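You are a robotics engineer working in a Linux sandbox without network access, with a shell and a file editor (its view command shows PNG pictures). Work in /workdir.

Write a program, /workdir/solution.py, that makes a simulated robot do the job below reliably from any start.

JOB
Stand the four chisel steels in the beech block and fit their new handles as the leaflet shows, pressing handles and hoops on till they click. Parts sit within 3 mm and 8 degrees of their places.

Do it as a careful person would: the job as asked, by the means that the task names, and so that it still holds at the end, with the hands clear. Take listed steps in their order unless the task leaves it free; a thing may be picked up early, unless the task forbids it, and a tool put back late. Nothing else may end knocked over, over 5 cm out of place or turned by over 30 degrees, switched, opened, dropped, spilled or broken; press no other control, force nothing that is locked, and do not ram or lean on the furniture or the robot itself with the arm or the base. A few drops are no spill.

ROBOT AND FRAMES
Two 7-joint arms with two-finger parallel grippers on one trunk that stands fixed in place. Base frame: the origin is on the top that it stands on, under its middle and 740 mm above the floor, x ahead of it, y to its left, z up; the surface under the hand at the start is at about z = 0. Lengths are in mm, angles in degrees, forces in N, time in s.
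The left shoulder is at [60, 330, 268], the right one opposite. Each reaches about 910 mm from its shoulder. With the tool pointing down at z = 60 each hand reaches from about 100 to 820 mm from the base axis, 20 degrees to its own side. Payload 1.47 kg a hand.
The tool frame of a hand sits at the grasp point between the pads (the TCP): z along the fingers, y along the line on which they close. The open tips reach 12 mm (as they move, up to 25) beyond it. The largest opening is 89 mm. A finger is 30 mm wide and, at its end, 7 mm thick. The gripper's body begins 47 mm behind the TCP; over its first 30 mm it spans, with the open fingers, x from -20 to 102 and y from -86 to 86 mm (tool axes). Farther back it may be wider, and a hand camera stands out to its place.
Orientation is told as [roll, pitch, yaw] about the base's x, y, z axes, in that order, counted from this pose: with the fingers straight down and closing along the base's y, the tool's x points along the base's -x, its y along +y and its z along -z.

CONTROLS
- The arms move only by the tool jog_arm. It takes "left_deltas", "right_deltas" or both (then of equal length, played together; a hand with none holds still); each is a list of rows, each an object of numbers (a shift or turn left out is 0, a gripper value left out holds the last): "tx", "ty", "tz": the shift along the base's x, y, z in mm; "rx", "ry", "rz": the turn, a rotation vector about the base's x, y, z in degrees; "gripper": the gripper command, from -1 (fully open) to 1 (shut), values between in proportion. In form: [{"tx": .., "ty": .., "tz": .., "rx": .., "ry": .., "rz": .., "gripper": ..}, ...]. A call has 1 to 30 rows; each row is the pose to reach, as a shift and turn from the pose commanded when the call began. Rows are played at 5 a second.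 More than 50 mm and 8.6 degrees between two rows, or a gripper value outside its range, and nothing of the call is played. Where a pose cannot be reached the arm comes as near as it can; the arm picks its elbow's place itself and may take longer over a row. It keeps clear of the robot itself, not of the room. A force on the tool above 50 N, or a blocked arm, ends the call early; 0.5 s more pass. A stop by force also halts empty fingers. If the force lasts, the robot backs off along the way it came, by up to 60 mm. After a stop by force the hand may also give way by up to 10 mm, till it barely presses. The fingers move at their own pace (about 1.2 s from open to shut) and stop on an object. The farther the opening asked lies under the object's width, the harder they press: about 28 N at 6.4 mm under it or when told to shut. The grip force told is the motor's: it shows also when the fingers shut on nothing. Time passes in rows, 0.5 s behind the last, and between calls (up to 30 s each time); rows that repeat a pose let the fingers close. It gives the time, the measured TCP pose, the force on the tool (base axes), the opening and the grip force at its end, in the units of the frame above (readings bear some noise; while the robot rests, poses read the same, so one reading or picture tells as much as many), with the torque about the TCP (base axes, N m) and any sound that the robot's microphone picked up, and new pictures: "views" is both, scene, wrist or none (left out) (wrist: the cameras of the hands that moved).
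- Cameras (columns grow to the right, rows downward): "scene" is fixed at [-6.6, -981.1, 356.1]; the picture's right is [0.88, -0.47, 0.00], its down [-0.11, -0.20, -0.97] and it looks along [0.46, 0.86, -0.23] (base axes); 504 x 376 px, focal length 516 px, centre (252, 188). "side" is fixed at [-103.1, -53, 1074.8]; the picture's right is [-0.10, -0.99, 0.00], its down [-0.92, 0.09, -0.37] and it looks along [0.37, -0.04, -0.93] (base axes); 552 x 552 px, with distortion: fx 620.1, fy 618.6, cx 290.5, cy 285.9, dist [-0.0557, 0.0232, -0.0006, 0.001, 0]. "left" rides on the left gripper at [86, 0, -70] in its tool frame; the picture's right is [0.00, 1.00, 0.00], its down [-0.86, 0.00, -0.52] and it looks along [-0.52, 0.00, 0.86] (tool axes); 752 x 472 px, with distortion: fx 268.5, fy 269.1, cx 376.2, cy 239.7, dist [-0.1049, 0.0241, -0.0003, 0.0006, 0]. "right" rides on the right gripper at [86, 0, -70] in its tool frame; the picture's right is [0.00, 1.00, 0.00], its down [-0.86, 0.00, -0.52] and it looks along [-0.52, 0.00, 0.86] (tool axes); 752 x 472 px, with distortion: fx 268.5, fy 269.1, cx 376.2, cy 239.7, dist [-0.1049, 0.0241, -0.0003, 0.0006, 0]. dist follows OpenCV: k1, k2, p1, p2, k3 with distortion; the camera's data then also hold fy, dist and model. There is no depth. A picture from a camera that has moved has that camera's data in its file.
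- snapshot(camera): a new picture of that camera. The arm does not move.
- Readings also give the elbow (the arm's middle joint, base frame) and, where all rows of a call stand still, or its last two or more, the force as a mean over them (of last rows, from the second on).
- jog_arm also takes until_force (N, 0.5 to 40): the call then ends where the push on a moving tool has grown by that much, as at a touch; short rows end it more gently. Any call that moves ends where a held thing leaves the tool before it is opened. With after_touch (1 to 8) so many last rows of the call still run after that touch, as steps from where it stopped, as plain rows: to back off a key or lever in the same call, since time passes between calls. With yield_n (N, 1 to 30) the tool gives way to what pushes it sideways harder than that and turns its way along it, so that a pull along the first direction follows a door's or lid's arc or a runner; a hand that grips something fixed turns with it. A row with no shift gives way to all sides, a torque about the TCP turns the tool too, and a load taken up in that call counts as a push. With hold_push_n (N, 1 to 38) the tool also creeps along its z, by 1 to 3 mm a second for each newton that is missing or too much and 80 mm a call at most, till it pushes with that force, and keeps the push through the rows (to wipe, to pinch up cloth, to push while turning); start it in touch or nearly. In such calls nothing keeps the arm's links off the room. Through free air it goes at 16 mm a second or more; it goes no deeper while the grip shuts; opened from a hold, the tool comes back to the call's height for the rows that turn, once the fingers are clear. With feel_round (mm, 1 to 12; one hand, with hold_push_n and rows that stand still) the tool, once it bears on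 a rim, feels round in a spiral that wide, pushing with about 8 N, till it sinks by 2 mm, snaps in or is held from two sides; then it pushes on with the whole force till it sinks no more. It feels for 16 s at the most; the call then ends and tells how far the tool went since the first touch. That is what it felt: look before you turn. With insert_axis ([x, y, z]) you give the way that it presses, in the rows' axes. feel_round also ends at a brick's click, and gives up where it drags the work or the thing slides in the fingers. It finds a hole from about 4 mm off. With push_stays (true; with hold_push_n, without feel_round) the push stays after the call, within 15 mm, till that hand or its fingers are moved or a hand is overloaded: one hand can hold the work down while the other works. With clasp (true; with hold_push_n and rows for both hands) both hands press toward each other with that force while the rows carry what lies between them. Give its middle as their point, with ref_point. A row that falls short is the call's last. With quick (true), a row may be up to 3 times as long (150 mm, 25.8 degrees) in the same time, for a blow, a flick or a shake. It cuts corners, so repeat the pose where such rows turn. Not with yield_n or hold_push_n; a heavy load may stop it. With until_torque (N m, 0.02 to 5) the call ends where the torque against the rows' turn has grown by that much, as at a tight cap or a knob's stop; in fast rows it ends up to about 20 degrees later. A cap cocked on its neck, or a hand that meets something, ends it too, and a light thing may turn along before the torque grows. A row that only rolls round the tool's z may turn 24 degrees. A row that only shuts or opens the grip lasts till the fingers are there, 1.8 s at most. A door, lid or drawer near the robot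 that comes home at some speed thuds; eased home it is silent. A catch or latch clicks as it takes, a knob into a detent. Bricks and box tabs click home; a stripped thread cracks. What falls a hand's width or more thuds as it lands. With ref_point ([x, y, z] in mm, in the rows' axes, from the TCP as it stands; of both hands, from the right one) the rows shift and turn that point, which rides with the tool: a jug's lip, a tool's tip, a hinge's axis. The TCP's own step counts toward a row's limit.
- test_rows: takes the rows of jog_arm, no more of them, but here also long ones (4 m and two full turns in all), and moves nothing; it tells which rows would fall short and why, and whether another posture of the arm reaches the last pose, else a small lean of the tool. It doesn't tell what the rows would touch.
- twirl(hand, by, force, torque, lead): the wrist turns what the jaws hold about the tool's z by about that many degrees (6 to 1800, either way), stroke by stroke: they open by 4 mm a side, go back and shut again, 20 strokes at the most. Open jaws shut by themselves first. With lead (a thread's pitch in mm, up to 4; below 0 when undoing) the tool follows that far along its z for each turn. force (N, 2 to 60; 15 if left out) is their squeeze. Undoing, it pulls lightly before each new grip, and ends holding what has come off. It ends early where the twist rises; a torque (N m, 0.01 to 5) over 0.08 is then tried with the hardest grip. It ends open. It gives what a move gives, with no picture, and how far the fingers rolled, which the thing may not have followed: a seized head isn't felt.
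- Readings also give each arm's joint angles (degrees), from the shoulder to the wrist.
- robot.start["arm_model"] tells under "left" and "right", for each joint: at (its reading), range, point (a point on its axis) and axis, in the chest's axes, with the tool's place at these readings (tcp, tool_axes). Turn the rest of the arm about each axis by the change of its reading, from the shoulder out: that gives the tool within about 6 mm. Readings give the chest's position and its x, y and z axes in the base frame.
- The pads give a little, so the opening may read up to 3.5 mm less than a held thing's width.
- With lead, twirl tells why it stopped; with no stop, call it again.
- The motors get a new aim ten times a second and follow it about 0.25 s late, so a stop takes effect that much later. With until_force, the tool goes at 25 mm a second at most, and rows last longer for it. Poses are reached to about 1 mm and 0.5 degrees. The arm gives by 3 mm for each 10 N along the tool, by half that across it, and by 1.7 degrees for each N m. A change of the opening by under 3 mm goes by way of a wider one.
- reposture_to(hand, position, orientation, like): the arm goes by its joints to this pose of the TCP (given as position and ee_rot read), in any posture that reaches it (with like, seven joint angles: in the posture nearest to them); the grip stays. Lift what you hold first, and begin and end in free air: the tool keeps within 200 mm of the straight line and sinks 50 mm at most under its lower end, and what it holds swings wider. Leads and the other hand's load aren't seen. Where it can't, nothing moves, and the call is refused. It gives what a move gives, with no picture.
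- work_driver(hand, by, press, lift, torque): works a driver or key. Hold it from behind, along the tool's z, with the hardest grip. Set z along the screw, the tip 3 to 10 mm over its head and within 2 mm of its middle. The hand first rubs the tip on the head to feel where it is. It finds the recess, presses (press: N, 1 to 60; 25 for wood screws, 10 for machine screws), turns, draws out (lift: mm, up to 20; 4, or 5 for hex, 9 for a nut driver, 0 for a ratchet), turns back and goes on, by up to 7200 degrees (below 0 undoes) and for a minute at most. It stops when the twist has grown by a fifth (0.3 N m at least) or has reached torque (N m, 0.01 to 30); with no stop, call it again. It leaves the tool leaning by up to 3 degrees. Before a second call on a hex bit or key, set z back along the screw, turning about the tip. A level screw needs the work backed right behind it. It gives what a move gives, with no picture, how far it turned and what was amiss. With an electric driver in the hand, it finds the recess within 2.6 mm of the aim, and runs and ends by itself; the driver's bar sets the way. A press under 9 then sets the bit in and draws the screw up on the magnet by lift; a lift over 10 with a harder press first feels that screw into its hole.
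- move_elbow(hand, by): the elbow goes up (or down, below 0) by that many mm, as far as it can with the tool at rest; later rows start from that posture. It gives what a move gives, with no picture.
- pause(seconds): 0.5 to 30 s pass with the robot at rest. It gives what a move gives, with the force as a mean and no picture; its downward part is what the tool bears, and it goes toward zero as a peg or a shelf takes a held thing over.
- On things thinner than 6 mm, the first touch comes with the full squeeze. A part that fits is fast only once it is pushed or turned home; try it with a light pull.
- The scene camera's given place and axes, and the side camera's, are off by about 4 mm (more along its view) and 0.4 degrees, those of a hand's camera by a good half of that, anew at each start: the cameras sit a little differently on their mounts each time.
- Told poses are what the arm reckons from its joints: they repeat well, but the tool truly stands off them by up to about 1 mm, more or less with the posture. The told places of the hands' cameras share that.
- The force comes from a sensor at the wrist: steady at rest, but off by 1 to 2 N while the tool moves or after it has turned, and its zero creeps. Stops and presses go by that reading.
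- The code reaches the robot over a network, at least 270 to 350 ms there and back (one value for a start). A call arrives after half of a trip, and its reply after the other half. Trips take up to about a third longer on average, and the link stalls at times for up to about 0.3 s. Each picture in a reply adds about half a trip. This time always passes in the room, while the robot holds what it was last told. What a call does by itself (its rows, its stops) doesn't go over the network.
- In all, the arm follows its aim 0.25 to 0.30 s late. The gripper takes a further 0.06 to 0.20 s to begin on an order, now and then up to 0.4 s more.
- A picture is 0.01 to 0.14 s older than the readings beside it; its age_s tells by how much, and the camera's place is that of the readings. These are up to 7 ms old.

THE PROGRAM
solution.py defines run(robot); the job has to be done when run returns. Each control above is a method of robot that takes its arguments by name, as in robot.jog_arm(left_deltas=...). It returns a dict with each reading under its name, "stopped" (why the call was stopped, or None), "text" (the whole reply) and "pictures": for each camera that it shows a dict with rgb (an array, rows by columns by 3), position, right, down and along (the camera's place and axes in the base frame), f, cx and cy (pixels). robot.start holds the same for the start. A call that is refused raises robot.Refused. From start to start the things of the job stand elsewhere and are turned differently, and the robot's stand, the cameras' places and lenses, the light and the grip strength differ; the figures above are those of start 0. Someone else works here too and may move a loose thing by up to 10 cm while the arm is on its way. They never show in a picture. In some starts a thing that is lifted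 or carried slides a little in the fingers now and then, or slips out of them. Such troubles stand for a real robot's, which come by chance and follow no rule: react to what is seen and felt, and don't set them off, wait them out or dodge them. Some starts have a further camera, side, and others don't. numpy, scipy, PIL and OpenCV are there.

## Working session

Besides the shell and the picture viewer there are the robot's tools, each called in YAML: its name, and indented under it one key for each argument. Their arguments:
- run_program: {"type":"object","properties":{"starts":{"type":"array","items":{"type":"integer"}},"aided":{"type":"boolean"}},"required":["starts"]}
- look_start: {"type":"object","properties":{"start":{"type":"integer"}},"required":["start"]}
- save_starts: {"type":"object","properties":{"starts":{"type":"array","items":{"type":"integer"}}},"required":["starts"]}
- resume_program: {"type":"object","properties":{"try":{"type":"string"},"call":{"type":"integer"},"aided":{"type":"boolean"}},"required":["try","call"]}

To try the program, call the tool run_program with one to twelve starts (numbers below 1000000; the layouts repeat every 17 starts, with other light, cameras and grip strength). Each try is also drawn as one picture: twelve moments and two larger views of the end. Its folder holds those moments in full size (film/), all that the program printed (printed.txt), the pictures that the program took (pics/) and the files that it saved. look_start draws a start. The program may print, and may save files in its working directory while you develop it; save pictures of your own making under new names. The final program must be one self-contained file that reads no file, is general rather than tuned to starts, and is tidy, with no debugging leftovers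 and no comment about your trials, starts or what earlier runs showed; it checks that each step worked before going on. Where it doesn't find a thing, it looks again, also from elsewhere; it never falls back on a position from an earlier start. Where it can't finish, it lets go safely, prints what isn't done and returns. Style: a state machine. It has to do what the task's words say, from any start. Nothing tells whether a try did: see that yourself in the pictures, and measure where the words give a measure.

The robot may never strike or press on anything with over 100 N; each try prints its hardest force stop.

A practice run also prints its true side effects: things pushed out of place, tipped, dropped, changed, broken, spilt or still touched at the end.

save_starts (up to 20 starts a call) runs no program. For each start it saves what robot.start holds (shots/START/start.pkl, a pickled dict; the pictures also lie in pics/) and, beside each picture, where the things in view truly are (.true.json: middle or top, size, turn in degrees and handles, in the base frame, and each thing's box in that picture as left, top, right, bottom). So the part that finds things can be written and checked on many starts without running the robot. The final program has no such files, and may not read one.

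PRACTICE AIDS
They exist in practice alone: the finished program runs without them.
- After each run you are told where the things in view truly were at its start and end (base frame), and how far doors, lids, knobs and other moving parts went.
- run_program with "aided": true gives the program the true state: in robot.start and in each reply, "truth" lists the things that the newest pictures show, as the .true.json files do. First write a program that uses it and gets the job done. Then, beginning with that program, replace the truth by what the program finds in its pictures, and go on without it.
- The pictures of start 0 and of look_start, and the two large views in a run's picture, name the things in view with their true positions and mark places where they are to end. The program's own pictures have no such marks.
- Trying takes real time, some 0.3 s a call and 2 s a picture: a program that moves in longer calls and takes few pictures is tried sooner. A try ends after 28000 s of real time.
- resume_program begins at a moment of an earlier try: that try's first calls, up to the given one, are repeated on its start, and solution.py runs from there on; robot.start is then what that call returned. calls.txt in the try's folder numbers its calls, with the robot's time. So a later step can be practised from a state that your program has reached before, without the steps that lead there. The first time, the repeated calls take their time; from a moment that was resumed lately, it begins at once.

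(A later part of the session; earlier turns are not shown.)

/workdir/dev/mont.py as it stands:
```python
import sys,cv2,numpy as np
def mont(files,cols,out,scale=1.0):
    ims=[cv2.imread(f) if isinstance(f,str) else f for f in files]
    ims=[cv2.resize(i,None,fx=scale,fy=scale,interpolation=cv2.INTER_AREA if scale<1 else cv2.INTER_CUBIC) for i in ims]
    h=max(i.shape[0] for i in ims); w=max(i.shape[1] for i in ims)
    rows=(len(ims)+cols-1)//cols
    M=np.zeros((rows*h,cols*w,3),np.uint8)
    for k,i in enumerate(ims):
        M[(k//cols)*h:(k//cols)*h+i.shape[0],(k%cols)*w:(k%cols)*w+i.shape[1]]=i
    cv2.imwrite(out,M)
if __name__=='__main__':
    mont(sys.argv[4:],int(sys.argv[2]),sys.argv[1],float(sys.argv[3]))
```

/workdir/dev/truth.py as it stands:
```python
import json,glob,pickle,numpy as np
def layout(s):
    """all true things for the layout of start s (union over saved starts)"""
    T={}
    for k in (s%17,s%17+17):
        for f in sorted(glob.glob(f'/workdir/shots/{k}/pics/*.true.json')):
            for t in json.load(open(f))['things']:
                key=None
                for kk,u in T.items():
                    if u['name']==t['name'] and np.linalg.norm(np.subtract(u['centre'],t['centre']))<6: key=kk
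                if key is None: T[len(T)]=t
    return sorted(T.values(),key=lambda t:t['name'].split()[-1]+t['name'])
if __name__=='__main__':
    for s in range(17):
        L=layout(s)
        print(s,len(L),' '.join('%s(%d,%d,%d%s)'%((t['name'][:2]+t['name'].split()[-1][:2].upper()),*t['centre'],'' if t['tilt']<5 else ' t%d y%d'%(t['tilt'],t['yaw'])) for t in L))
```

run_program:
  starts: [205,206,208,209,210,211,213,217,219,220,221,224]

```text
start 205: the program ran to its end; ended at 946 s after 416 calls; force stops 0; side effects: none; picture: runs/041_start205/film.png
truly, at the start (base frame, mm): narrow chisel steel middle [419.0, 385.0, 88.0], turned -90.0 degrees; brass ferrule middle [314.0, 557.0, 8.0], turned -158.0 degrees; medium chisel steel middle [339.0, 465.0, 88.0], turned -90.0 degrees; brass ferrule middle [200.0, 133.0, 20.0], turned 142.0 degrees; wide chisel steel middle [419.0, 465.0, 88.0], turned -90.0 degrees; brass ferrule middle [379.0, 509.0, 20.0], turned -171.0 degrees; broadest chisel steel middle [458.0, 86.0, 19.0], turned -175.0 degrees; brass ferrule middle [397.0, 153.0, 20.0], turned 154.0 degrees; ash handle middle [123.0, -9.0, 57.0], turned 42.0 degrees; steel hoop middle [90.0, -209.0, 6.0], turned 66.0 degrees; boxwood handle middle [515.0, -101.0, 57.0], turned 74.0 degrees; steel hoop middle [410.0, 57.0, 18.0], turned 85.0 degrees; stained handle middle [459.0, -139.0, 69.0], turned -158.0 degrees; steel hoop middle [172.0, 219.0, 18.0], turned -173.0 degrees; walnut handle middle [382.0, -140.0, 69.0], turned 137.0 degrees; steel hoop middle [364.0, 84.0, 18.0], turned -26.0 degrees
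truly, at the end (base frame, mm): narrow chisel steel middle [284.0, 267.0, 100.0], turned -90.0 degrees; brass ferrule middle [286.0, 33.0, 148.0], turned 112.0 degrees; medium chisel steel middle [285.0, 189.0, 100.0], turned -90.0 degrees; brass ferrule middle [286.0, 189.0, 148.0], turned 126.0 degrees; wide chisel steel middle [284.0, 111.0, 100.0], turned -90.0 degrees; brass ferrule middle [284.0, 111.0, 148.0], turned 114.0 degrees; broadest chisel steel middle [286.0, 33.0, 100.0], turned -90.0 degrees; brass ferrule middle [285.0, 267.0, 148.0], turned 169.0 degrees; ash handle middle [284.0, 267.0, 200.0], turned -2.0 degrees; steel hoop middle [284.0, 111.0, 249.0], turned 111.0 degrees; boxwood handle middle [285.0, 189.0, 200.0], turned 134.0 degrees; steel hoop middle [285.0, 189.0, 249.0], turned 85.0 degrees; stained handle middle [284.0, 111.0, 200.0], turned -158.0 degrees; steel hoop middle [287.0, 33.0, 249.0], turned -173.0 degrees; walnut handle middle [286.0, 33.0, 200.0], turned 167.0 degrees; steel hoop middle [284.0, 267.0, 249.0], turned 4.0 degrees
align: the 30 mm steel doesn't sit in the fingers as it should
All four chisels are fitted.

start 206: the program ran to its end; ended at 1303 s after 702 calls; force stops 0; side effects: none; picture: runs/041_start206/film.png
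truly, at the start (base frame, mm): narrow chisel steel middle [469.0, 235.0, 88.0], turned -90.0 degrees; brass ferrule middle [423.0, 69.0, 20.0], turned -119.0 degrees; medium chisel steel middle [389.0, 315.0, 88.0], turned -90.0 degrees; brass ferrule middle [462.0, 177.0, 20.0], turned 162.0 degrees; wide chisel steel middle [469.0, 315.0, 88.0], turned -90.0 degrees; brass ferrule middle [562.0, 328.0, 8.0], turned -28.0 degrees; broadest chisel steel middle [506.0, 377.0, 17.0], turned -94.0 degrees; brass ferrule middle [231.0, 63.0, 20.0], turned 144.0 degrees; ash handle middle [458.0, -448.0, 15.0], turned 175.0 degrees; steel hoop middle [414.0, -127.0, 18.0], turned -16.0 degrees; boxwood handle middle [453.0, -257.0, 69.0], turned -126.0 degrees; steel hoop middle [247.0, -43.0, 18.0], turned 125.0 degrees; stained handle middle [565.0, -251.0, 57.0], turned 45.0 degrees; steel hoop middle [523.0, -326.0, 14.0], turned -21.0 degrees; walnut handle middle [375.0, -249.0, 69.0], turned -117.0 degrees; steel hoop middle [208.0, -340.0, 14.0], turned 30.0 degrees
truly, at the end (base frame, mm): narrow chisel steel middle [336.0, 118.0, 100.0], turned -90.0 degrees; brass ferrule middle [338.0, 117.0, 148.0], turned -118.0 degrees; medium chisel steel middle [336.0, 39.0, 100.0], turned -88.0 degrees; brass ferrule middle [337.0, -38.0, 148.0], turned 134.0 degrees; wide chisel steel middle [336.0, -38.0, 100.0], turned -90.0 degrees; brass ferrule middle [338.0, -117.0, 148.0], turned -88.0 degrees; broadest chisel steel middle [337.0, -117.0, 100.0], turned -90.0 degrees; brass ferrule middle [336.0, 38.0, 148.0], turned 159.0 degrees; ash handle middle [339.0, 118.0, 199.0], turned -180.0 degrees; steel hoop middle [341.0, 118.0, 249.0], turned 14.0 degrees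; boxwood handle middle [337.0, 39.0, 200.0], turned -110.0 degrees; steel hoop middle [338.0, 39.0, 249.0], turned 125.0 degrees; stained handle middle [339.0, -38.0, 200.0], turned 17.0 degrees; steel hoop middle [340.0, -38.0, 249.0], turned 103.0 degrees; walnut handle middle [340.0, -117.0, 199.0], turned -87.0 degrees; steel hoop middle [142.0, -301.0, 6.0], turned 19.0 degrees
a hoop is not where it was
approach: the right arm can't get there
approach: the right arm can't get there
approach: the right arm can't get there
approach: the right arm can't get there
approach: the right arm can't get there
approach: the right arm can't get there
approach: the right arm can't get there
approach: the right arm can't get there
approach: the right arm can't get there
approach: the right arm can't get there
approach: the right arm can't get there
approach: the right arm can't get there
approach: the right arm can't get there
approach: the right arm can't get there
approach: the right arm can't get there
approach: the right arm can't get there
approach: the right arm can't get there
approach: the right arm can't get there
approach: the right arm can't get there
approach: the right arm can't get there
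approach: the right arm can't get there
approach: the right arm can't get there
approach: the right arm can't get there
approach: the right arm can't get there
approach: the right arm can't get there
approach: the right arm can't get there
approach: the right arm can't get there
approach: the right arm can't get there
approach: the right arm can't get there
approach: the right arm can't get there
approach: the right arm can't get there
approach: the right arm can't get there
approach: the right arm can't get there
approach: the right arm can't get there
approach: the right arm can't get there
approach: the right arm can't get there
approach: the right arm can't get there
approach: the right arm can't get there
approach: the right arm can't get there
approach: the right arm can't get there
approach: the right arm can't get there
approach: the right arm can't get there
approach: the right arm can't get there
approach: the right arm can't get there
approach: the right arm can't get there
approach: the right arm can't get there
approach: the right arm can't get there
approach: the right arm can't get there
Not done: hoop in slot 4

start 208: the program ran to its end; ended at 1186 s after 521 calls; force stops 0; side effects: none; picture: runs/041_start208/film.png
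truly, at the start (base frame, mm): narrow chisel steel middle [469.0, 235.0, 88.0], turned -90.0 degrees; brass ferrule middle [388.0, 358.0, 20.0], turned 153.0 degrees; medium chisel steel middle [389.0, 315.0, 88.0], turned -90.0 degrees; brass ferrule middle [466.0, 17.0, 20.0], turned -176.0 degrees; wide chisel steel middle [469.0, 315.0, 88.0], turned -90.0 degrees; brass ferrule middle [340.0, 263.0, 20.0], turned -130.0 degrees; broadest chisel steel middle [423.0, 187.0, 19.0], turned 170.0 degrees; brass ferrule middle [235.0, 259.0, 20.0], turned 131.0 degrees; ash handle middle [220.0, -319.0, 69.0], turned -129.0 degrees; steel hoop middle [339.0, -198.0, 18.0], turned -81.0 degrees; boxwood handle middle [247.0, -133.0, 69.0], turned 15.0 degrees; steel hoop middle [437.0, -376.0, 18.0], turned -7.0 degrees; stained handle middle [232.0, -49.0, 69.0], turned -99.0 degrees; steel hoop middle [445.0, -251.0, 18.0], turned -56.0 degrees; walnut handle middle [462.0, -74.0, 69.0], turned 120.0 degrees; steel hoop middle [252.0, -397.0, 14.0], turned 73.0 degrees
truly, at the end (base frame, mm): narrow chisel steel middle [335.0, 117.0, 100.0], turned -87.0 degrees; brass ferrule middle [334.0, -39.0, 148.0], turned 93.0 degrees; medium chisel steel middle [334.0, 39.0, 100.0], turned -90.0 degrees; brass ferrule middle [335.0, -117.0, 148.0], turned -175.0 degrees; wide chisel steel middle [334.0, -39.0, 100.0], turned -90.0 degrees; brass ferrule middle [334.0, 39.0, 148.0], turned -159.0 degrees; broadest chisel steel middle [336.0, -117.0, 100.0], turned 90.0 degrees; brass ferrule middle [334.0, 117.0, 148.0], turned 120.0 degrees; ash handle middle [334.0, 117.0, 200.0], turned -35.0 degrees; steel hoop middle [334.0, 117.0, 249.0], turned -51.0 degrees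; boxwood handle middle [334.0, 39.0, 200.0], turned 15.0 degrees; steel hoop middle [333.0, -39.0, 249.0], turned 54.0 degrees; stained handle middle [334.0, -39.0, 200.0], turned -114.0 degrees; steel hoop middle [334.0, 39.0, 249.0], turned -16.0 degrees; walnut handle middle [336.0, -117.0, 200.0], turned 120.0 degrees; steel hoop middle [336.0, -117.0, 249.0], turned 31.0 degrees
a ferrule is not where it was
take: the fingers did not get hold of the ferrule
All four chisels are fitted.

start 209: the program ran to its end; ended at 1060 s after 475 calls; force stops 0; side effects: none; picture: runs/041_start209/film.png
truly, at the start (base frame, mm): narrow chisel steel middle [469.0, 135.0, 88.0], turned -90.0 degrees; brass ferrule middle [393.0, 281.0, 20.0], turned 178.0 degrees; medium chisel steel middle [389.0, 215.0, 88.0], turned -90.0 degrees; brass ferrule middle [271.0, 305.0, 12.0], turned -1.0 degrees; wide chisel steel middle [469.0, 215.0, 88.0], turned -90.0 degrees; brass ferrule middle [288.0, 92.0, 20.0], turned 154.0 degrees; broadest chisel steel middle [234.0, -37.0, 16.0], turned -51.0 degrees; brass ferrule middle [171.0, 44.0, 8.0], turned 8.0 degrees; ash handle middle [157.0, -128.0, 15.0], turned 79.0 degrees; steel hoop middle [249.0, -366.0, 18.0], turned 14.0 degrees; boxwood handle middle [424.0, -391.0, 69.0], turned -143.0 degrees; steel hoop middle [152.0, -225.0, 6.0], turned 19.0 degrees; stained handle middle [430.0, -182.0, 69.0], turned 146.0 degrees; steel hoop middle [470.0, -485.0, 18.0], turned -37.0 degrees; walnut handle middle [225.0, -481.0, 69.0], turned -178.0 degrees; steel hoop middle [181.0, -311.0, 6.0], turned 58.0 degrees
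truly, at the end (base frame, mm): narrow chisel steel middle [336.0, 17.0, 100.0], turned -90.0 degrees; brass ferrule middle [335.0, -139.0, 148.0], turned 133.0 degrees; medium chisel steel middle [334.0, -61.0, 100.0], turned -89.0 degrees; brass ferrule middle [335.0, -217.0, 148.0], turned -165.0 degrees; wide chisel steel middle [335.0, -139.0, 100.0], turned -90.0 degrees; brass ferrule middle [336.0, 16.0, 148.0], turned 155.0 degrees; broadest chisel steel middle [335.0, -217.0, 100.0], turned -90.0 degrees; brass ferrule middle [334.0, -62.0, 148.0], turned 22.0 degrees; ash handle middle [336.0, 17.0, 200.0], turned 46.0 degrees; steel hoop middle [333.0, -61.0, 249.0], turned 74.0 degrees; boxwood handle middle [333.0, -61.0, 200.0], turned -99.0 degrees; steel hoop middle [334.0, -139.0, 249.0], turned 4.0 degrees; stained handle middle [334.0, -139.0, 200.0], turned 161.0 degrees; steel hoop middle [334.0, -217.0, 249.0], turned 6.0 degrees; walnut handle middle [334.0, -217.0, 200.0], turned 107.0 degrees; steel hoop middle [337.0, 17.0, 249.0], turned 102.0 degrees
the ferrule stopped 28 mm short of its seat
All four chisels are fitted.

start 210: the program ran to its end; ended at 1152 s after 483 calls; force stops 0; side effects: none; picture: runs/041_start210/film.png
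truly, at the start (base frame, mm): narrow chisel steel middle [469.0, 235.0, 88.0], turned -90.0 degrees; brass ferrule middle [263.0, 346.0, 20.0], turned 100.0 degrees; medium chisel steel middle [389.0, 315.0, 88.0], turned -90.0 degrees; brass ferrule middle [251.0, -27.0, 20.0], turned -47.0 degrees; wide chisel steel middle [469.0, 315.0, 88.0], turned -90.0 degrees; brass ferrule middle [242.0, 198.0, 20.0], turned -90.0 degrees; broadest chisel steel middle [217.0, 154.0, 15.0], turned -123.0 degrees; brass ferrule middle [422.0, 13.0, 20.0], turned -170.0 degrees; ash handle middle [534.0, -252.0, 57.0], turned -85.0 degrees; steel hoop middle [471.0, -340.0, 18.0], turned -104.0 degrees; boxwood handle middle [496.0, -133.0, 69.0], turned -96.0 degrees; steel hoop middle [182.0, -341.0, 6.0], turned -85.0 degrees; stained handle middle [171.0, -171.0, 57.0], turned 102.0 degrees; steel hoop middle [244.0, -96.0, 18.0], turned -145.0 degrees; walnut handle middle [433.0, -47.0, 69.0], turned 2.0 degrees; steel hoop middle [371.0, -220.0, 18.0], turned -156.0 degrees
truly, at the end (base frame, mm): narrow chisel steel middle [334.0, 117.0, 100.0], turned -90.0 degrees; brass ferrule middle [334.0, 117.0, 148.0], turned 55.0 degrees; medium chisel steel middle [334.0, 39.0, 100.0], turned -90.0 degrees; brass ferrule middle [333.0, -117.0, 148.0], turned -45.0 degrees; wide chisel steel middle [334.0, -39.0, 100.0], turned -90.0 degrees; brass ferrule middle [333.0, -39.0, 148.0], turned -120.0 degrees; broadest chisel steel middle [334.0, -117.0, 100.0], turned 90.0 degrees; brass ferrule middle [333.0, 39.0, 148.0], turned -169.0 degrees; ash handle middle [334.0, 117.0, 200.0], turned -39.0 degrees; steel hoop middle [333.0, 39.0, 249.0], turned -44.0 degrees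; boxwood handle middle [333.0, 39.0, 200.0], turned -66.0 degrees; steel hoop middle [333.0, -117.0, 249.0], turned -174.0 degrees; stained handle middle [334.0, -39.0, 200.0], turned 13.0 degrees; steel hoop middle [334.0, -39.0, 249.0], turned -145.0 degrees; walnut handle middle [333.0, -117.0, 200.0], turned -13.0 degrees; steel hoop middle [334.0, 117.0, 249.0], turned -111.0 degrees
a ferrule is not where it was
All four chisels are fitted.

start 211: the program ran to its end; ended at 1141 s after 485 calls; force stops 0; side effects: none; picture: runs/041_start211/film.png
truly, at the start (base frame, mm): narrow chisel steel middle [469.0, 135.0, 88.0], turned -90.0 degrees; brass ferrule middle [171.0, 86.0, 8.0], turned 127.0 degrees; medium chisel steel middle [389.0, 215.0, 88.0], turned -90.0 degrees; brass ferrule middle [525.0, 162.0, 13.0], turned 63.0 degrees; wide chisel steel middle [469.0, 215.0, 88.0], turned -90.0 degrees; brass ferrule middle [546.0, 209.0, 8.0], turned 68.0 degrees; broadest chisel steel middle [502.0, 301.0, 10.0], turned -99.0 degrees; brass ferrule middle [156.0, 203.0, 8.0], turned -20.0 degrees; ash handle middle [447.0, -117.0, 69.0], turned 76.0 degrees; steel hoop middle [220.0, -146.0, 18.0], turned -157.0 degrees; boxwood handle middle [464.0, -238.0, 69.0], turned 21.0 degrees; steel hoop middle [414.0, -284.0, 18.0], turned 89.0 degrees; stained handle middle [466.0, -59.0, 69.0], turned -174.0 degrees; steel hoop middle [208.0, -309.0, 14.0], turned 37.0 degrees; walnut handle middle [463.0, -183.0, 69.0], turned 71.0 degrees; steel hoop middle [244.0, -484.0, 18.0], turned -121.0 degrees
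truly, at the end (base frame, mm): narrow chisel steel middle [336.0, 17.0, 100.0], turned -90.0 degrees; brass ferrule middle [334.0, -139.0, 148.0], turned 81.0 degrees; medium chisel steel middle [336.0, -61.0, 100.0], turned -90.0 degrees; brass ferrule middle [334.0, -217.0, 148.0], turned 172.0 degrees; wide chisel steel middle [334.0, -139.0, 100.0], turned -90.0 degrees; brass ferrule middle [335.0, -61.0, 148.0], turned 23.0 degrees; broadest chisel steel middle [334.0, -216.0, 100.0], turned -90.0 degrees; brass ferrule middle [336.0, 17.0, 148.0], turned -23.0 degrees; ash handle middle [336.0, 17.0, 200.0], turned 89.0 degrees; steel hoop middle [334.0, -139.0, 249.0], turned -141.0 degrees; boxwood handle middle [336.0, -61.0, 200.0], turned 51.0 degrees; steel hoop middle [336.0, 17.0, 249.0], turned 132.0 degrees; stained handle middle [334.0, -139.0, 200.0], turned -173.0 degrees; steel hoop middle [334.0, -216.0, 249.0], turned 43.0 degrees; walnut handle middle [334.0, -216.0, 200.0], turned 71.0 degrees; steel hoop middle [336.0, -61.0, 249.0], turned -29.0 degrees
a hoop is not where it was
All four chisels are fitted.

start 213: the program ran to its end; ended at 1206 s after 513 calls; force stops 0; side effects: none; picture: runs/041_start213/film.png
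truly, at the start (base frame, mm): narrow chisel steel middle [469.0, 385.0, 88.0], turned -90.0 degrees; brass ferrule middle [201.0, 119.0, 8.0], turned -102.0 degrees; medium chisel steel middle [389.0, 465.0, 88.0], turned -90.0 degrees; brass ferrule middle [397.0, 536.0, 20.0], turned -118.0 degrees; wide chisel steel middle [469.0, 465.0, 88.0], turned -90.0 degrees; brass ferrule middle [163.0, 367.0, 8.0], turned 171.0 degrees; broadest chisel steel middle [434.0, 217.0, 21.0], turned 133.0 degrees; brass ferrule middle [533.0, 464.0, 8.0], turned -45.0 degrees; ash handle middle [326.0, -194.0, 69.0], turned 3.0 degrees; steel hoop middle [125.0, 211.0, 6.0], turned -14.0 degrees; boxwood handle middle [432.0, 136.0, 69.0], turned 58.0 degrees; steel hoop middle [437.0, -295.0, 6.0], turned 178.0 degrees; stained handle middle [329.0, -49.0, 69.0], turned 54.0 degrees; steel hoop middle [229.0, 68.0, 18.0], turned -89.0 degrees; walnut handle middle [174.0, 64.0, 57.0], turned 57.0 degrees; steel hoop middle [412.0, -143.0, 18.0], turned 38.0 degrees
truly, at the end (base frame, mm): narrow chisel steel middle [336.0, 267.0, 100.0], turned -90.0 degrees; brass ferrule middle [335.0, 189.0, 148.0], turned -73.0 degrees; medium chisel steel middle [336.0, 189.0, 100.0], turned -90.0 degrees; brass ferrule middle [334.0, 33.0, 148.0], turned 158.0 degrees; wide chisel steel middle [336.0, 111.0, 100.0], turned -90.0 degrees; brass ferrule middle [336.0, 267.0, 148.0], turned 138.0 degrees; broadest chisel steel middle [334.0, 33.0, 100.0], turned -90.0 degrees; brass ferrule middle [335.0, 111.0, 148.0], turned -89.0 degrees; ash handle middle [336.0, 267.0, 200.0], turned 46.0 degrees; steel hoop middle [336.0, 111.0, 249.0], turned 17.0 degrees; boxwood handle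 middle [336.0, 189.0, 200.0], turned 59.0 degrees; steel hoop middle [336.0, 189.0, 249.0], turned -121.0 degrees; stained handle middle [336.0, 111.0, 200.0], turned 71.0 degrees; steel hoop middle [334.0, 33.0, 249.0], turned -74.0 degrees; walnut handle middle [334.0, 33.0, 200.0], turned 72.0 degrees; steel hoop middle [336.0, 267.0, 249.0], turned 82.0 degrees
solution.py:1432: RuntimeWarning: divide by zero encountered in scalar divide
  vector *= 1 - 360 / length(vector)
solution.py:1432: RuntimeWarning: invalid value encountered in multiply
  vector *= 1 - 360 / length(vector)
a ferrule is not where it was
carry: the left arm was stopped: stopped in row 16 (left hand): the held thing left the tool; the commanded pose is now the measured one
a ferrule is not where it was
All four chisels are fitted.

start 217: the program ran to its end; ended at 1021 s after 466 calls; force stops 0; side effects: none; picture: runs/041_start217/film.png
truly, at the start (base frame, mm): narrow chisel steel middle [469.0, 335.0, 88.0], turned -90.0 degrees; brass ferrule middle [185.0, 388.0, 8.0], turned -116.0 degrees; medium chisel steel middle [389.0, 415.0, 88.0], turned -90.0 degrees; brass ferrule middle [285.0, 447.0, 20.0], turned -110.0 degrees; wide chisel steel middle [469.0, 415.0, 88.0], turned -90.0 degrees; brass ferrule middle [205.0, 118.0, 14.0], turned -52.0 degrees; broadest chisel steel middle [487.0, 29.0, 19.0], turned -27.0 degrees; brass ferrule middle [445.0, 112.0, 20.0], turned 49.0 degrees; ash handle middle [510.0, -61.0, 69.0], turned 7.0 degrees; steel hoop middle [223.0, -293.0, 14.0], turned 100.0 degrees; boxwood handle middle [187.0, -103.0, 57.0], turned -29.0 degrees; steel hoop middle [485.0, -242.0, 18.0], turned -1.0 degrees; stained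 handle middle [175.0, 82.0, 19.0], turned -67.0 degrees; steel hoop middle [330.0, -255.0, 18.0], turned -171.0 degrees; walnut handle middle [324.0, -311.0, 57.0], turned 14.0 degrees; steel hoop middle [237.0, -20.0, 18.0], turned -26.0 degrees
truly, at the end (base frame, mm): narrow chisel steel middle [334.0, 217.0, 100.0], turned -90.0 degrees; brass ferrule middle [336.0, 61.0, 148.0], turned 170.0 degrees; medium chisel steel middle [334.0, 139.0, 100.0], turned -90.0 degrees; brass ferrule middle [334.0, 217.0, 148.0], turned -156.0 degrees; wide chisel steel middle [336.0, 61.0, 100.0], turned -90.0 degrees; brass ferrule middle [336.0, -17.0, 148.0], turned -42.0 degrees; broadest chisel steel middle [336.0, -17.0, 100.0], turned -90.0 degrees; brass ferrule middle [334.0, 139.0, 148.0], turned 48.0 degrees; ash handle middle [334.0, 217.0, 200.0], turned 37.0 degrees; steel hoop middle [337.0, -17.0, 249.0], turned 42.0 degrees; boxwood handle middle [334.0, 139.0, 200.0], turned 15.0 degrees; steel hoop middle [334.0, 217.0, 249.0], turned -2.0 degrees; stained handle middle [337.0, 61.0, 200.0], turned -75.0 degrees; steel hoop middle [338.0, 61.0, 249.0], turned -156.0 degrees; walnut handle middle [337.0, -17.0, 200.0], turned 59.0 degrees; steel hoop middle [334.0, 139.0, 249.0], turned -27.0 degrees
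All four chisels are fitted.

start 219: the program ran to its end; ended at 1106 s after 580 calls; force stops 0; side effects: none; picture: runs/041_start219/film.png
truly, at the start (base frame, mm): narrow chisel steel middle [469.0, 185.0, 88.0], turned -90.0 degrees; brass ferrule middle [175.0, 50.0, 8.0], turned 91.0 degrees; medium chisel steel middle [389.0, 265.0, 88.0], turned -90.0 degrees; brass ferrule middle [166.0, 225.0, 8.0], turned -95.0 degrees; wide chisel steel middle [469.0, 265.0, 88.0], turned -90.0 degrees; brass ferrule middle [332.0, 138.0, 20.0], turned 177.0 degrees; broadest chisel steel middle [318.0, 277.0, 21.0], turned -162.0 degrees; brass ferrule middle [201.0, 285.0, 8.0], turned -17.0 degrees; ash handle middle [220.0, -233.0, 69.0], turned -63.0 degrees; steel hoop middle [508.0, -55.0, 18.0], turned -61.0 degrees; boxwood handle middle [232.0, -434.0, 69.0], turned -16.0 degrees; steel hoop middle [139.0, -103.0, 6.0], turned 72.0 degrees; stained handle middle [500.0, 45.0, 69.0], turned 80.0 degrees; steel hoop middle [235.0, 8.0, 18.0], turned -23.0 degrees; walnut handle middle [573.0, -501.0, 15.0], turned -81.0 degrees; steel hoop middle [328.0, -454.0, 6.0], turned -167.0 degrees
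truly, at the end (base frame, mm): narrow chisel steel middle [335.0, 67.0, 100.0], turned -94.0 degrees; brass ferrule middle [337.0, -11.0, 148.0], turned 106.0 degrees; medium chisel steel middle [336.0, -11.0, 100.0], turned -88.0 degrees; brass ferrule middle [335.0, -89.0, 148.0], turned -111.0 degrees; wide chisel steel middle [335.0, -89.0, 100.0], turned -90.0 degrees; brass ferrule middle [336.0, 68.0, 148.0], turned 161.0 degrees; broadest chisel steel middle [336.0, -167.0, 100.0], turned 90.0 degrees; brass ferrule middle [151.0, 315.0, 8.0], turned -25.0 degrees; ash handle middle [220.0, -233.0, 69.0], turned -63.0 degrees; steel hoop middle [508.0, -55.0, 18.0], turned -61.0 degrees; boxwood handle middle [232.0, -434.0, 69.0], turned -16.0 degrees; steel hoop middle [139.0, -103.0, 6.0], turned 72.0 degrees; stained handle middle [500.0, 45.0, 69.0], turned 80.0 degrees; steel hoop middle [235.0, 8.0, 18.0], turned -23.0 degrees; walnut handle middle [573.0, -501.0, 15.0], turned -81.0 degrees; steel hoop middle [328.0, -454.0, 6.0], turned -167.0 degrees
the 10 mm steel stopped 52 mm short of its seat
take: the left arm was stopped: stopped in row 6 (left hand): the held thing left the tool; the commanded pose is now the measured one
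a 30 mm steel is not where it was
carry: the left arm was stopped: stopped in row 14 (left hand): the held thing left the tool; the commanded pose is now the measured one
a 30 mm steel is not where it was
a ferrule is not where it was
approach: the left arm can't get there
approach: the left arm can't get there
approach: the left arm can't get there
approach: the left arm can't get there
approach: the left arm can't get there
approach: the left arm can't get there
approach: the left arm can't get there
approach: the left arm can't get there
approach: the left arm can't get there
approach: the left arm can't get there
approach: the left arm can't get there
approach: the left arm can't get there
approach: the left arm can't get there
approach: the left arm can't get there
approach: the left arm can't get there
approach: the left arm can't get there
approach: the left arm can't get there
approach: the left arm can't get there
approach: the left arm can't get there
approach: the left arm can't get there
approach: the left arm can't get there
approach: the left arm can't get there
approach: the left arm can't get there
approach: the left arm can't get there
approach: the left arm can't get there
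approach: the left arm can't get there
approach: the left arm can't get there
approach: the left arm can't get there
approach: the left arm can't get there
approach: the left arm can't get there
approach: the left arm can't get there
approach: the left arm can't get there
approach: the left arm can't get there
approach: the left arm can't get there
approach: the left arm can't get there
approach: the left arm can't get there
approach: the left arm can't get there
approach: the left arm can't get there
approach: the left arm can't get there
approach: the left arm can't get there
approach: the left arm can't get there
approach: the left arm can't get there
approach: the left arm can't get there
approach: the left arm can't get there
Not done: handle in slot 1, hoop in slot 1, handle in slot 2, hoop in slot 2, handle in slot 3, hoop in slot 3, ferrule in slot 4, handle in slot 4, hoop in slot 4

start 220: the program ran to its end; ended at 1163 s after 512 calls; force stops 0; side effects: none; picture: runs/041_start220/film.png
truly, at the start (base frame, mm): narrow chisel steel middle [419.0, 285.0, 88.0], turned -90.0 degrees; brass ferrule middle [278.0, 430.0, 20.0], turned 158.0 degrees; medium chisel steel middle [339.0, 365.0, 88.0], turned -90.0 degrees; brass ferrule middle [399.0, 161.0, 20.0], turned 119.0 degrees; wide chisel steel middle [419.0, 365.0, 88.0], turned -90.0 degrees; brass ferrule middle [248.0, 324.0, 20.0], turned -38.0 degrees; broadest chisel steel middle [569.0, 433.0, 7.0], turned -52.0 degrees; brass ferrule middle [130.0, 88.0, 8.0], turned -4.0 degrees; ash handle middle [281.0, -196.0, 69.0], turned -175.0 degrees; steel hoop middle [158.0, 2.0, 14.0], turned -103.0 degrees; boxwood handle middle [43.0, -96.0, 15.0], turned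 139.0 degrees; steel hoop middle [426.0, -64.0, 18.0], turned 118.0 degrees; stained handle middle [380.0, -332.0, 69.0], turned -33.0 degrees; steel hoop middle [379.0, 115.0, 18.0], turned -19.0 degrees; walnut handle middle [205.0, -323.0, 27.0], turned 96.0 degrees; steel hoop middle [556.0, -208.0, 6.0], turned 122.0 degrees
truly, at the end (base frame, mm): narrow chisel steel middle [284.0, 167.0, 100.0], turned -90.0 degrees; brass ferrule middle [284.0, 11.0, 148.0], turned 83.0 degrees; medium chisel steel middle [284.0, 89.0, 100.0], turned -90.0 degrees; brass ferrule middle [285.0, 89.0, 148.0], turned 104.0 degrees; wide chisel steel middle [284.0, 11.0, 100.0], turned -90.0 degrees; brass ferrule middle [284.0, 166.0, 148.0], turned -71.0 degrees; broadest chisel steel middle [284.0, -67.0, 100.0], turned -90.0 degrees; brass ferrule middle [284.0, -67.0, 148.0], turned -34.0 degrees; ash handle middle [284.0, 167.0, 200.0], turned -147.0 degrees; steel hoop middle [284.0, -67.0, 249.0], turned -155.0 degrees; boxwood handle middle [284.0, 89.0, 200.0], turned 76.0 degrees; steel hoop middle [284.0, 89.0, 249.0], turned 148.0 degrees; stained handle middle [284.0, 11.0, 200.0], turned 27.0 degrees; steel hoop middle [283.0, 167.0, 249.0], turned -25.0 degrees; walnut handle middle [284.0, -67.0, 200.0], turned -75.0 degrees; steel hoop middle [283.0, 11.0, 249.0], turned 166.0 degrees
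carry: no way found for the right arm
carry: the right arm was stopped: stopped in row 13 (right hand): the held thing left the tool; the commanded pose is now the measured one
a handle is not where it was
All four chisels are fitted.

start 221: the program ran to its end; ended at 1234 s after 553 calls; force stops 0; side effects: none; picture: runs/041_start221/film.png
truly, at the start (base frame, mm): narrow chisel steel middle [469.0, 135.0, 88.0], turned -90.0 degrees; brass ferrule middle [468.0, 275.0, 20.0], turned -151.0 degrees; medium chisel steel middle [389.0, 215.0, 88.0], turned -90.0 degrees; brass ferrule middle [503.0, 96.0, 20.0], turned 45.0 degrees; wide chisel steel middle [469.0, 215.0, 88.0], turned -90.0 degrees; brass ferrule middle [233.0, -12.0, 20.0], turned -133.0 degrees; broadest chisel steel middle [483.0, 26.0, 19.0], turned -176.0 degrees; brass ferrule middle [166.0, 217.0, 8.0], turned -59.0 degrees; ash handle middle [351.0, -335.0, 69.0], turned -56.0 degrees; steel hoop middle [434.0, -87.0, 18.0], turned -14.0 degrees; boxwood handle middle [482.0, -314.0, 69.0], turned 111.0 degrees; steel hoop middle [523.0, -434.0, 14.0], turned -63.0 degrees; stained handle middle [158.0, -248.0, 15.0], turned -92.0 degrees; steel hoop middle [323.0, -442.0, 18.0], turned -139.0 degrees; walnut handle middle [259.0, -429.0, 69.0], turned 76.0 degrees; steel hoop middle [243.0, -140.0, 18.0], turned 48.0 degrees
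truly, at the end (base frame, mm): narrow chisel steel middle [335.0, 17.0, 100.0], turned -90.0 degrees; brass ferrule middle [334.0, -140.0, 148.0], turned 166.0 degrees; medium chisel steel middle [335.0, -61.0, 100.0], turned -90.0 degrees; brass ferrule middle [335.0, -216.0, 148.0], turned 15.0 degrees; wide chisel steel middle [335.0, -139.0, 100.0], turned -88.0 degrees; brass ferrule middle [335.0, -61.0, 148.0], turned -148.0 degrees; broadest chisel steel middle [335.0, -216.0, 100.0], turned -90.0 degrees; brass ferrule middle [335.0, 18.0, 148.0], turned -59.0 degrees; ash handle middle [334.0, 17.0, 200.0], turned -11.0 degrees; steel hoop middle [334.0, 17.0, 249.0], turned 1.0 degrees; boxwood handle middle [334.0, -61.0, 200.0], turned 156.0 degrees; steel hoop middle [335.0, -216.0, 249.0], turned 93.0 degrees; stained handle middle [334.0, -139.0, 200.0], turned 122.0 degrees; steel hoop middle [334.0, -61.0, 249.0], turned -78.0 degrees; walnut handle middle [335.0, -216.0, 200.0], turned -125.0 degrees; steel hoop middle [334.0, -139.0, 249.0], turned 65.0 degrees
a ferrule is not where it was
the handle stopped 27 mm short of its seat
carry: the right arm can't get there
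carry: the right arm can't get there
carry: the right arm can't get there
carry: the right arm can't get there
carry: the right arm can't get there
carry: the right arm can't get there
All four chisels are fitted.

start 224: the program ran to its end; ended at 1066 s after 489 calls; force stops 0; side effects: none; picture: runs/041_start224/film.png
truly, at the start (base frame, mm): narrow chisel steel middle [469.0, 235.0, 88.0], turned -90.0 degrees; brass ferrule middle [526.0, 243.0, 14.0], turned -76.0 degrees; medium chisel steel middle [389.0, 315.0, 88.0], turned -90.0 degrees; brass ferrule middle [217.0, 329.0, 20.0], turned 4.0 degrees; wide chisel steel middle [469.0, 315.0, 88.0], turned -90.0 degrees; brass ferrule middle [427.0, 365.0, 20.0], turned 178.0 degrees; broadest chisel steel middle [249.0, 96.0, 20.0], turned -148.0 degrees; brass ferrule middle [491.0, 109.0, 20.0], turned 115.0 degrees; ash handle middle [443.0, -261.0, 69.0], turned -43.0 degrees; steel hoop middle [251.0, -444.0, 6.0], turned 114.0 degrees; boxwood handle middle [218.0, -109.0, 69.0], turned -164.0 degrees; steel hoop middle [398.0, -429.0, 6.0], turned 4.0 degrees; stained handle middle [293.0, -238.0, 69.0], turned -29.0 degrees; steel hoop middle [461.0, -85.0, 18.0], turned 143.0 degrees; walnut handle middle [472.0, -371.0, 69.0], turned -118.0 degrees; steel hoop middle [463.0, -142.0, 18.0], turned 94.0 degrees
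truly, at the end (base frame, mm): narrow chisel steel middle [334.0, 117.0, 100.0], turned -90.0 degrees; brass ferrule middle [334.0, -117.0, 148.0], turned 151.0 degrees; medium chisel steel middle [334.0, 39.0, 100.0], turned -90.0 degrees; brass ferrule middle [334.0, -39.0, 148.0], turned -56.0 degrees; wide chisel steel middle [334.0, -39.0, 100.0], turned -90.0 degrees; brass ferrule middle [334.0, 39.0, 148.0], turned 133.0 degrees; broadest chisel steel middle [334.0, -117.0, 100.0], turned -90.0 degrees; brass ferrule middle [334.0, 117.0, 148.0], turned 100.0 degrees; ash handle middle [334.0, 117.0, 200.0], turned 2.0 degrees; steel hoop middle [333.0, -39.0, 249.0], turned -172.0 degrees; boxwood handle middle [334.0, 39.0, 200.0], turned -179.0 degrees; steel hoop middle [333.0, -117.0, 249.0], turned -118.0 degrees; stained handle middle [334.0, -39.0, 200.0], turned -13.0 degrees; steel hoop middle [333.0, 117.0, 249.0], turned 159.0 degrees; walnut handle middle [333.0, -117.0, 200.0], turned -73.0 degrees; steel hoop middle [333.0, 39.0, 249.0], turned 125.0 degrees
a hoop is not where it was
All four chisels are fitted.
```

```bash
cd /workdir; ls -t dev | head -30; ls runs | grep -E '^03[67]' | tr '\n' ' '; for d in runs/037*; do echo $d; wc -l $d/printed.txt; head -c 2500 $d/printed.txt; done
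```

```text
resume_sol.py
resume.txt
t_177.py
t_152b.py
t_162.py
t_152.py
t_134.py
t_plans.py
t_hand.py
t_cloth2.py
t_cloth.py
mos.py
t_held3.py
t_roll.py
__pycache__
found42.pkl
found41.pkl
found50.pkl
found49.pkl
found40.pkl
found48.pkl
found39.pkl
found47.pkl
found38.pkl
found46.pkl
found37.pkl
found45.pkl
found36.pkl
found44.pkl
found35.pkl
036_start134 036_start139 036_start141 036_start143 036_start149 036_start151 036_start152 036_start156 036_start160 036_start162 036_start168 036_start177 037_start134 runs/037_start134
0 runs/037_start134/printed.txt
```

View /workdir/runs/041_start206/film.png

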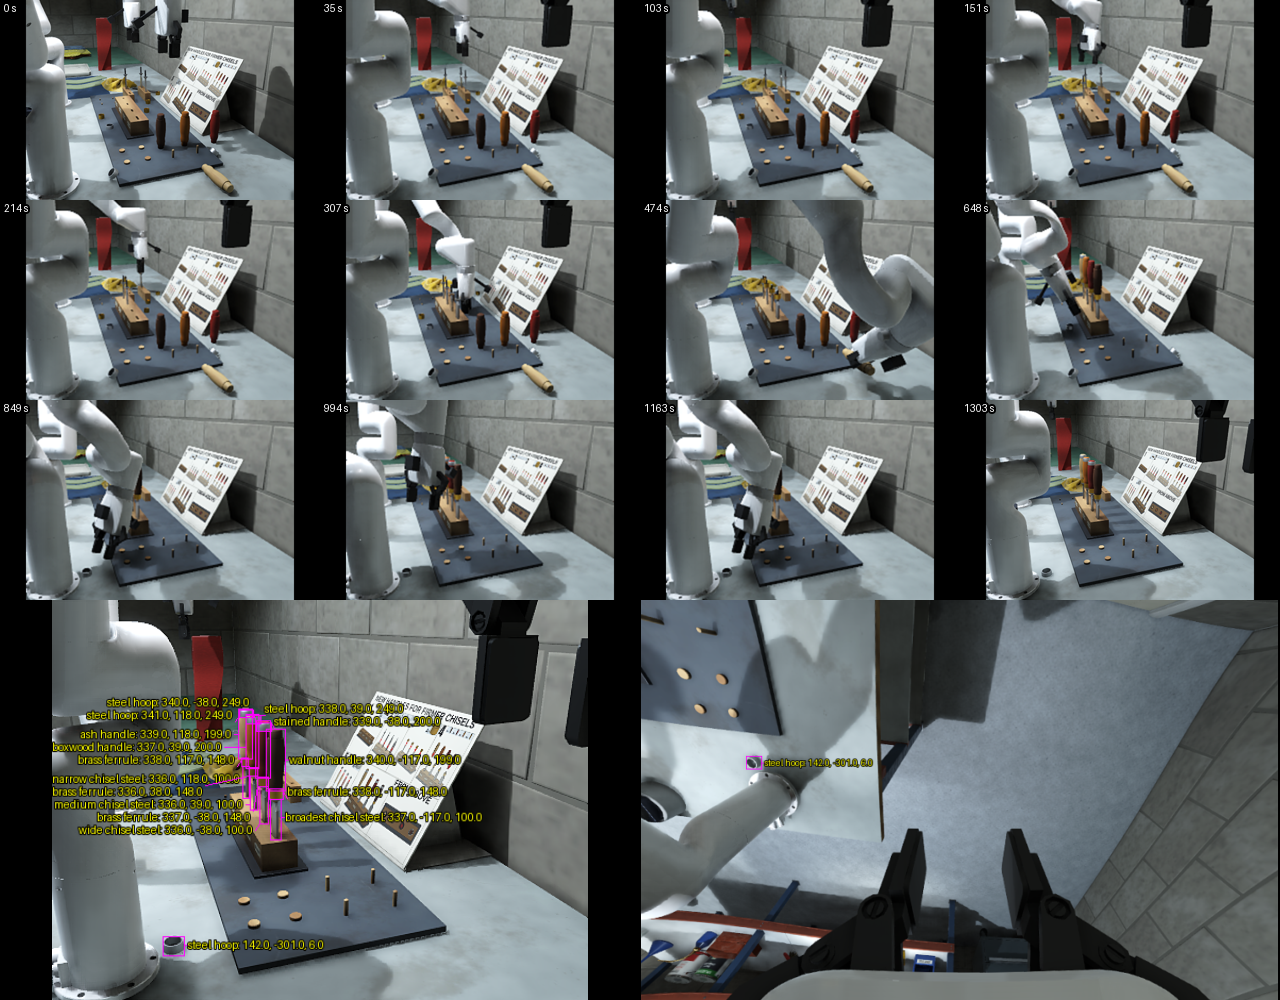

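```bash
cd /workdir; ls runs/037_start134; cat runs/037_start134/solution.py; for f in runs/037_start134/*.txt; do echo $f; wc -l $f; done; head -c 3000 runs/037_start134/probe*.txt 2>/dev/null; cat dev/t_134.py; cat dev/off.py
```

```text
calls.txt
film
film.png
out.txt
pics
printed.txt
solution.py
verb.txt
import sys,pickle,glob,re; sys.path.insert(0,'/workdir'); sys.path.insert(0,'/workdir/dev')
import main
from main import *
def run(robot):
    class R:
        start=pickle.load(open('/workdir/shots/0/start.pkl','rb'))
        def __getattr__(s,k): return getattr(robot,k)
    J=main.Job(R()); st=pickle.load(open('/workdir/runs/036_start134/dbg/state197.pkl','rb')); B=J.bench
    K={k.name:k for k in main.STEELS+[main.FERRULE,main.HANDLE,main.HOOP]}
    B.settle(st['block'],st['board'])
    for a,m in zip(J.mover.arms,st['mounts']): a.read(robot.start); a.mount=m
    for nm,p,sc,size,fit,col in sorted(st['parts'],key=lambda r:K[r[0]].seat):
        q=main.Part(K[nm],p,sc); q.size,q.fitted,q.colour=size,fit,col; B.parts.append(q)
    mv=J.mover; F=open('out.txt','w')
    spot=np.array([123.,280,0]); rel=B.relief()
    for arm in mv.arms[::-1]:
      for cam in (0,180):
        # head: heading of the tool's z (toward the column = 142)
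        base=shift(215,215,230)@turn(z=142)@turn(y=-40)@turn(z=180*(cam==0))@POINTING_DOWN
        try: mv.travel(arm,base,rel,39)
        except Setback as e: print(arm.name,cam,'travel',e,file=F); continue
        print(arm.name,'cam',cam,heading(base[:3,0]),heading(base[:3,2]),arm.joints,file=F)
        for tilt in (30,45,60,72):
            out=[]
            for head in (82,112,142,172,202):
                T=shift(*spot)@turn(z=head)@turn(y=-tilt)@turn(z=180*(cam==0))@POINTING_DOWN
                tip=fingertip(23); 
                # pads' lowest corner 2 mm over the ground, under the ring's middle
                c=placed(T,np.array([[15,0,tip],[-15,0,tip]])); low=c[c[:,2].argmin()]
                T=shift(*(spot+[0,0,2.2]-low))@T
                way=np.concatenate([between(arm.tool,shift(*(-60*T[:3,2]))@T,45,12),between(shift(*(-60*T[:3,2]))@T,T,15)])
                try: t=robot.test_rows(**{arm.name+'_deltas':mv.rows(arm.tool,way[-30:])})['text']
                except robot.Refused as e: t='refused fall short '+str(e)
                m=re.search(r'row (\d+): ([^;]*); short by ([\d.]+) mm and ([\d.]+)',t)
                out.append('ok' if 'fall short' not in t else '%s/%d %s %s'%(m.group(1),len(way),m.group(2)[-12:],m.group(3)) if m else t[:60])
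                print('   ',t[:400].replace('\n',' '),file=open('verb.txt','a'))
            print('  tilt',tilt,out,file=F)
runs/037_start134/calls.txt
293 runs/037_start134/calls.txt
runs/037_start134/out.txt
20 runs/037_start134/out.txt
runs/037_start134/printed.txt
0 runs/037_start134/printed.txt
runs/037_start134/verb.txt
80 runs/037_start134/verb.txt
from off import *
B,mv,P=setup('036_start134',197)
part=[p for p in B.loose() if p.kind is FERRULE][0]; print(part.middle)
picks=P.picks(part,np.eye(4),False); print(len(picks))
tools=np.array([r[1] for r in picks]); rel=B.relief([part])
for arm in mv.arms:
    j,s=arm.postures(tools); _,pv,ax=arm.forward(j); room=arm.room(tools,pv[:,5],ax[:,5]); ov=rel.overlap(arm.link_points(j),12)
    reach=length(origin(arm.forward(j)[0])-origin(tools))
    print(arm.name, arm.limits)
    for i in np.argsort(-room)[:14]:
        print('  c%.1f tilt %.0f head %.0f camhead %.0f room %.0f ov %.0f miss %.0f strain %.1f'%(picks[i][0],180-lean(tools[i]),heading(tools[i,:3,2]),heading(tools[i,:3,0]),room[i],ov[i],reach[i],s[i]),j[i].round())
"""offline helpers"""
import sys; sys.path.insert(0,'/workdir'); sys.path.insert(0,'/workdir/dev')
import json,glob,os,pickle,time
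import numpy as np, cv2
import main as M
from main import *
from rect import vstack,hstack
from mont import mont
np.set_printoptions(precision=2,suppress=True,linewidth=160)
CAM=np.eye(4); CAM[:3,:3]=np.array([[0,1,0],[-.8563,0,-.5164],[-.5164,0,.8563]]).T; CAM[:3,3]=[86,0,-70]
class FakeArm:
    def __init__(s,name): s.name=name; s.mount=np.eye(4); s.width=88.9; s.tool=None
def loadview(fn,arms,width=88.9):
    p=json.load(open(fn[:-4]+'.json')); p['rgb']=cv2.imread(fn)[:,:,::-1].copy()
    arm=arms['left' if 'left' in os.path.basename(fn) else 'right']
    T=np.eye(4); u,_,v=np.linalg.svd(np.array([p['right'],p['down'],p['along']]).T); T[:3,:3]=u@v; T[:3,3]=p['position']
    arm.tool=T@inverse(CAM); arm.width=width
    v=View(p,arm); v.name=os.path.basename(fn); return v
def newarms(): return {h:FakeArm(h) for h in('left','right')}
def draw(v,items,box=None,s=4,gamma=.8,mask=False,hidden=None):
    """items: [(shape,pose)]"""
    O=[[i[0] for i in v.outline(sh,p[None])] for sh,p in items]
    if box is None:
        px=np.vstack([o[1] for o in O]); lo=np.maximum(px.min(0)-12,0).astype(int); hi=np.minimum(px.max(0)+12,[752,472]).astype(int); box=(*lo,*hi)
    x0,y0,x1,y1=box
    if x1<=x0 or y1<=y0: return np.zeros((4,4,3),np.uint8)
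    im=v.rgb[y0:y1,x0:x1,::-1].copy()
    if mask: im[v.free[y0:y1,x0:x1]==0,2]=120
    im=(255*(cv2.resize(im,None,fx=s,fy=s,interpolation=cv2.INTER_CUBIC)/255.)**gamma).astype(np.uint8)
    for P,px,n,w in O:
        if hidden: w=w*~hidden(P,v.eye)
        for u in ((px[w>.2]-[x0,y0]+.5)*s-.5): cv2.circle(im,(int(u[0]*16),int(u[1]*16)),16 if s>2 else 8,(0,255,0),-1,cv2.LINE_AA,4)
    return im
def sheet(ims,W=1500):
    rows=[];row=[];w=0
    for i in ims:
        if w+i.shape[1]>W and row: rows.append(hstack(row));row=[];w=0
        row.append(i);w+=i.shape[1]+2
    rows.append(hstack(row)); return vstack(rows)
from truth import layout
def rundir(s): return sorted(glob.glob(f'/workdir/runs/*_start{s}'))[0]
def survey(s):
    arms=newarms(); F=[f for f in sorted(glob.glob(rundir(s)+'/pics/*.png')) if ('left' in f or 'right' in f) and '/000_' not in f]
    return arms,[loadview(f,arms) for f in F]
def trueblock(s):
    t=[t for t in layout(s) if t['name'].startswith('narrow')][0]['centre']
    return np.array([335 if t[0]>450 else 285,t[1]-235.])
def show(im,name='/tmp/m.png'): cv2.imwrite(name,im)
def calibrated(s):
    arms,V=survey(s); tb=trueblock(s)
    b,bo=calibrate(V,[BLOCK,BOARD],[shift(*tb)]*2,Relief(placed(shift(*tb),np.vstack([board_fittings(),block_top()]))).hides,9)
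    return arms,V,b,bo
def truepose(t,flip=False):
    """rough pose from a truth record"""
    n=t['name']; kind=FERRULE if 'ferr' in n else HOOP if 'hoop' in n else HANDLE if 'handle' in n else STEELS[['na','me','wi','br'].index(n[:2])]
    if t['tilt']<5: R=np.eye(4)
    else: R=turn(z=t['yaw']-90+180*flip)@turn(y=t['tilt'])
    return kind,shift(*t['centre'])@R@shift(z=-kind.height/2)
def part_refine(kind,pose,V,hid,up,reaches=7):
    c=placed(pose,UP[None]*kind.height/2)[0]
    return refine(kind.shape,pose,V,shift(*c),[4,4,1,.2,.2,3] if up else [4,4,4,10,10,10],hid,reaches)
KINDS={k.name:k for k in STEELS+[FERRULE,HANDLE,HOOP]}
def known(s):
    arms,V=survey(s); B=Bench(); b,bo,parts,mounts=pickle.load(open(f'/workdir/dev/found{s}.pkl','rb'))
    for k in arms: arms[k].mount=mounts[k]
    for v in V: v.mask_gripper()
    B.settle(b,bo)
    for n,p,sc,col in parts: B.parts.append(Part(KINDS[n],p,sc)); B.parts[-1].colour=col
    return arms,V,B
def state(run,n):
    d=glob.glob(f'/workdir/runs/{run}')[0]; S=pickle.load(open(f'{d}/dbg/state{n:03d}.pkl','rb')); B=Bench(); B.settle(S['block'],S['board'])
    for nm,p,sc,size,fit,col in S['parts']:
        q=Part(KINDS[nm],p,sc); q.size,q.fitted,q.colour=size,fit,col; B.parts.append(q)
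    st=pickle.load(open('/workdir/shots/0/start.pkl','rb')); arms=[Arm(n,st) for n in('left','right')]
    for a,m in zip(arms,S['mounts']): a.mount=m
    return B,arms
class FakeRobot:
    def __init__(s,n): s.start=pickle.load(open(f'/workdir/shots/{n}/start.pkl','rb'))
def setup(run,n):
    """bench with stacks, mover, planner"""
    B,_=state(run,n); mv=Mover(FakeRobot(0))
    for p in sorted(B.parts,key=lambda p:p.kind.seat):
        if p.fitted: B.stacks[p.size].append(p)
    return B,mv,Planner(B,mv.arms)
```

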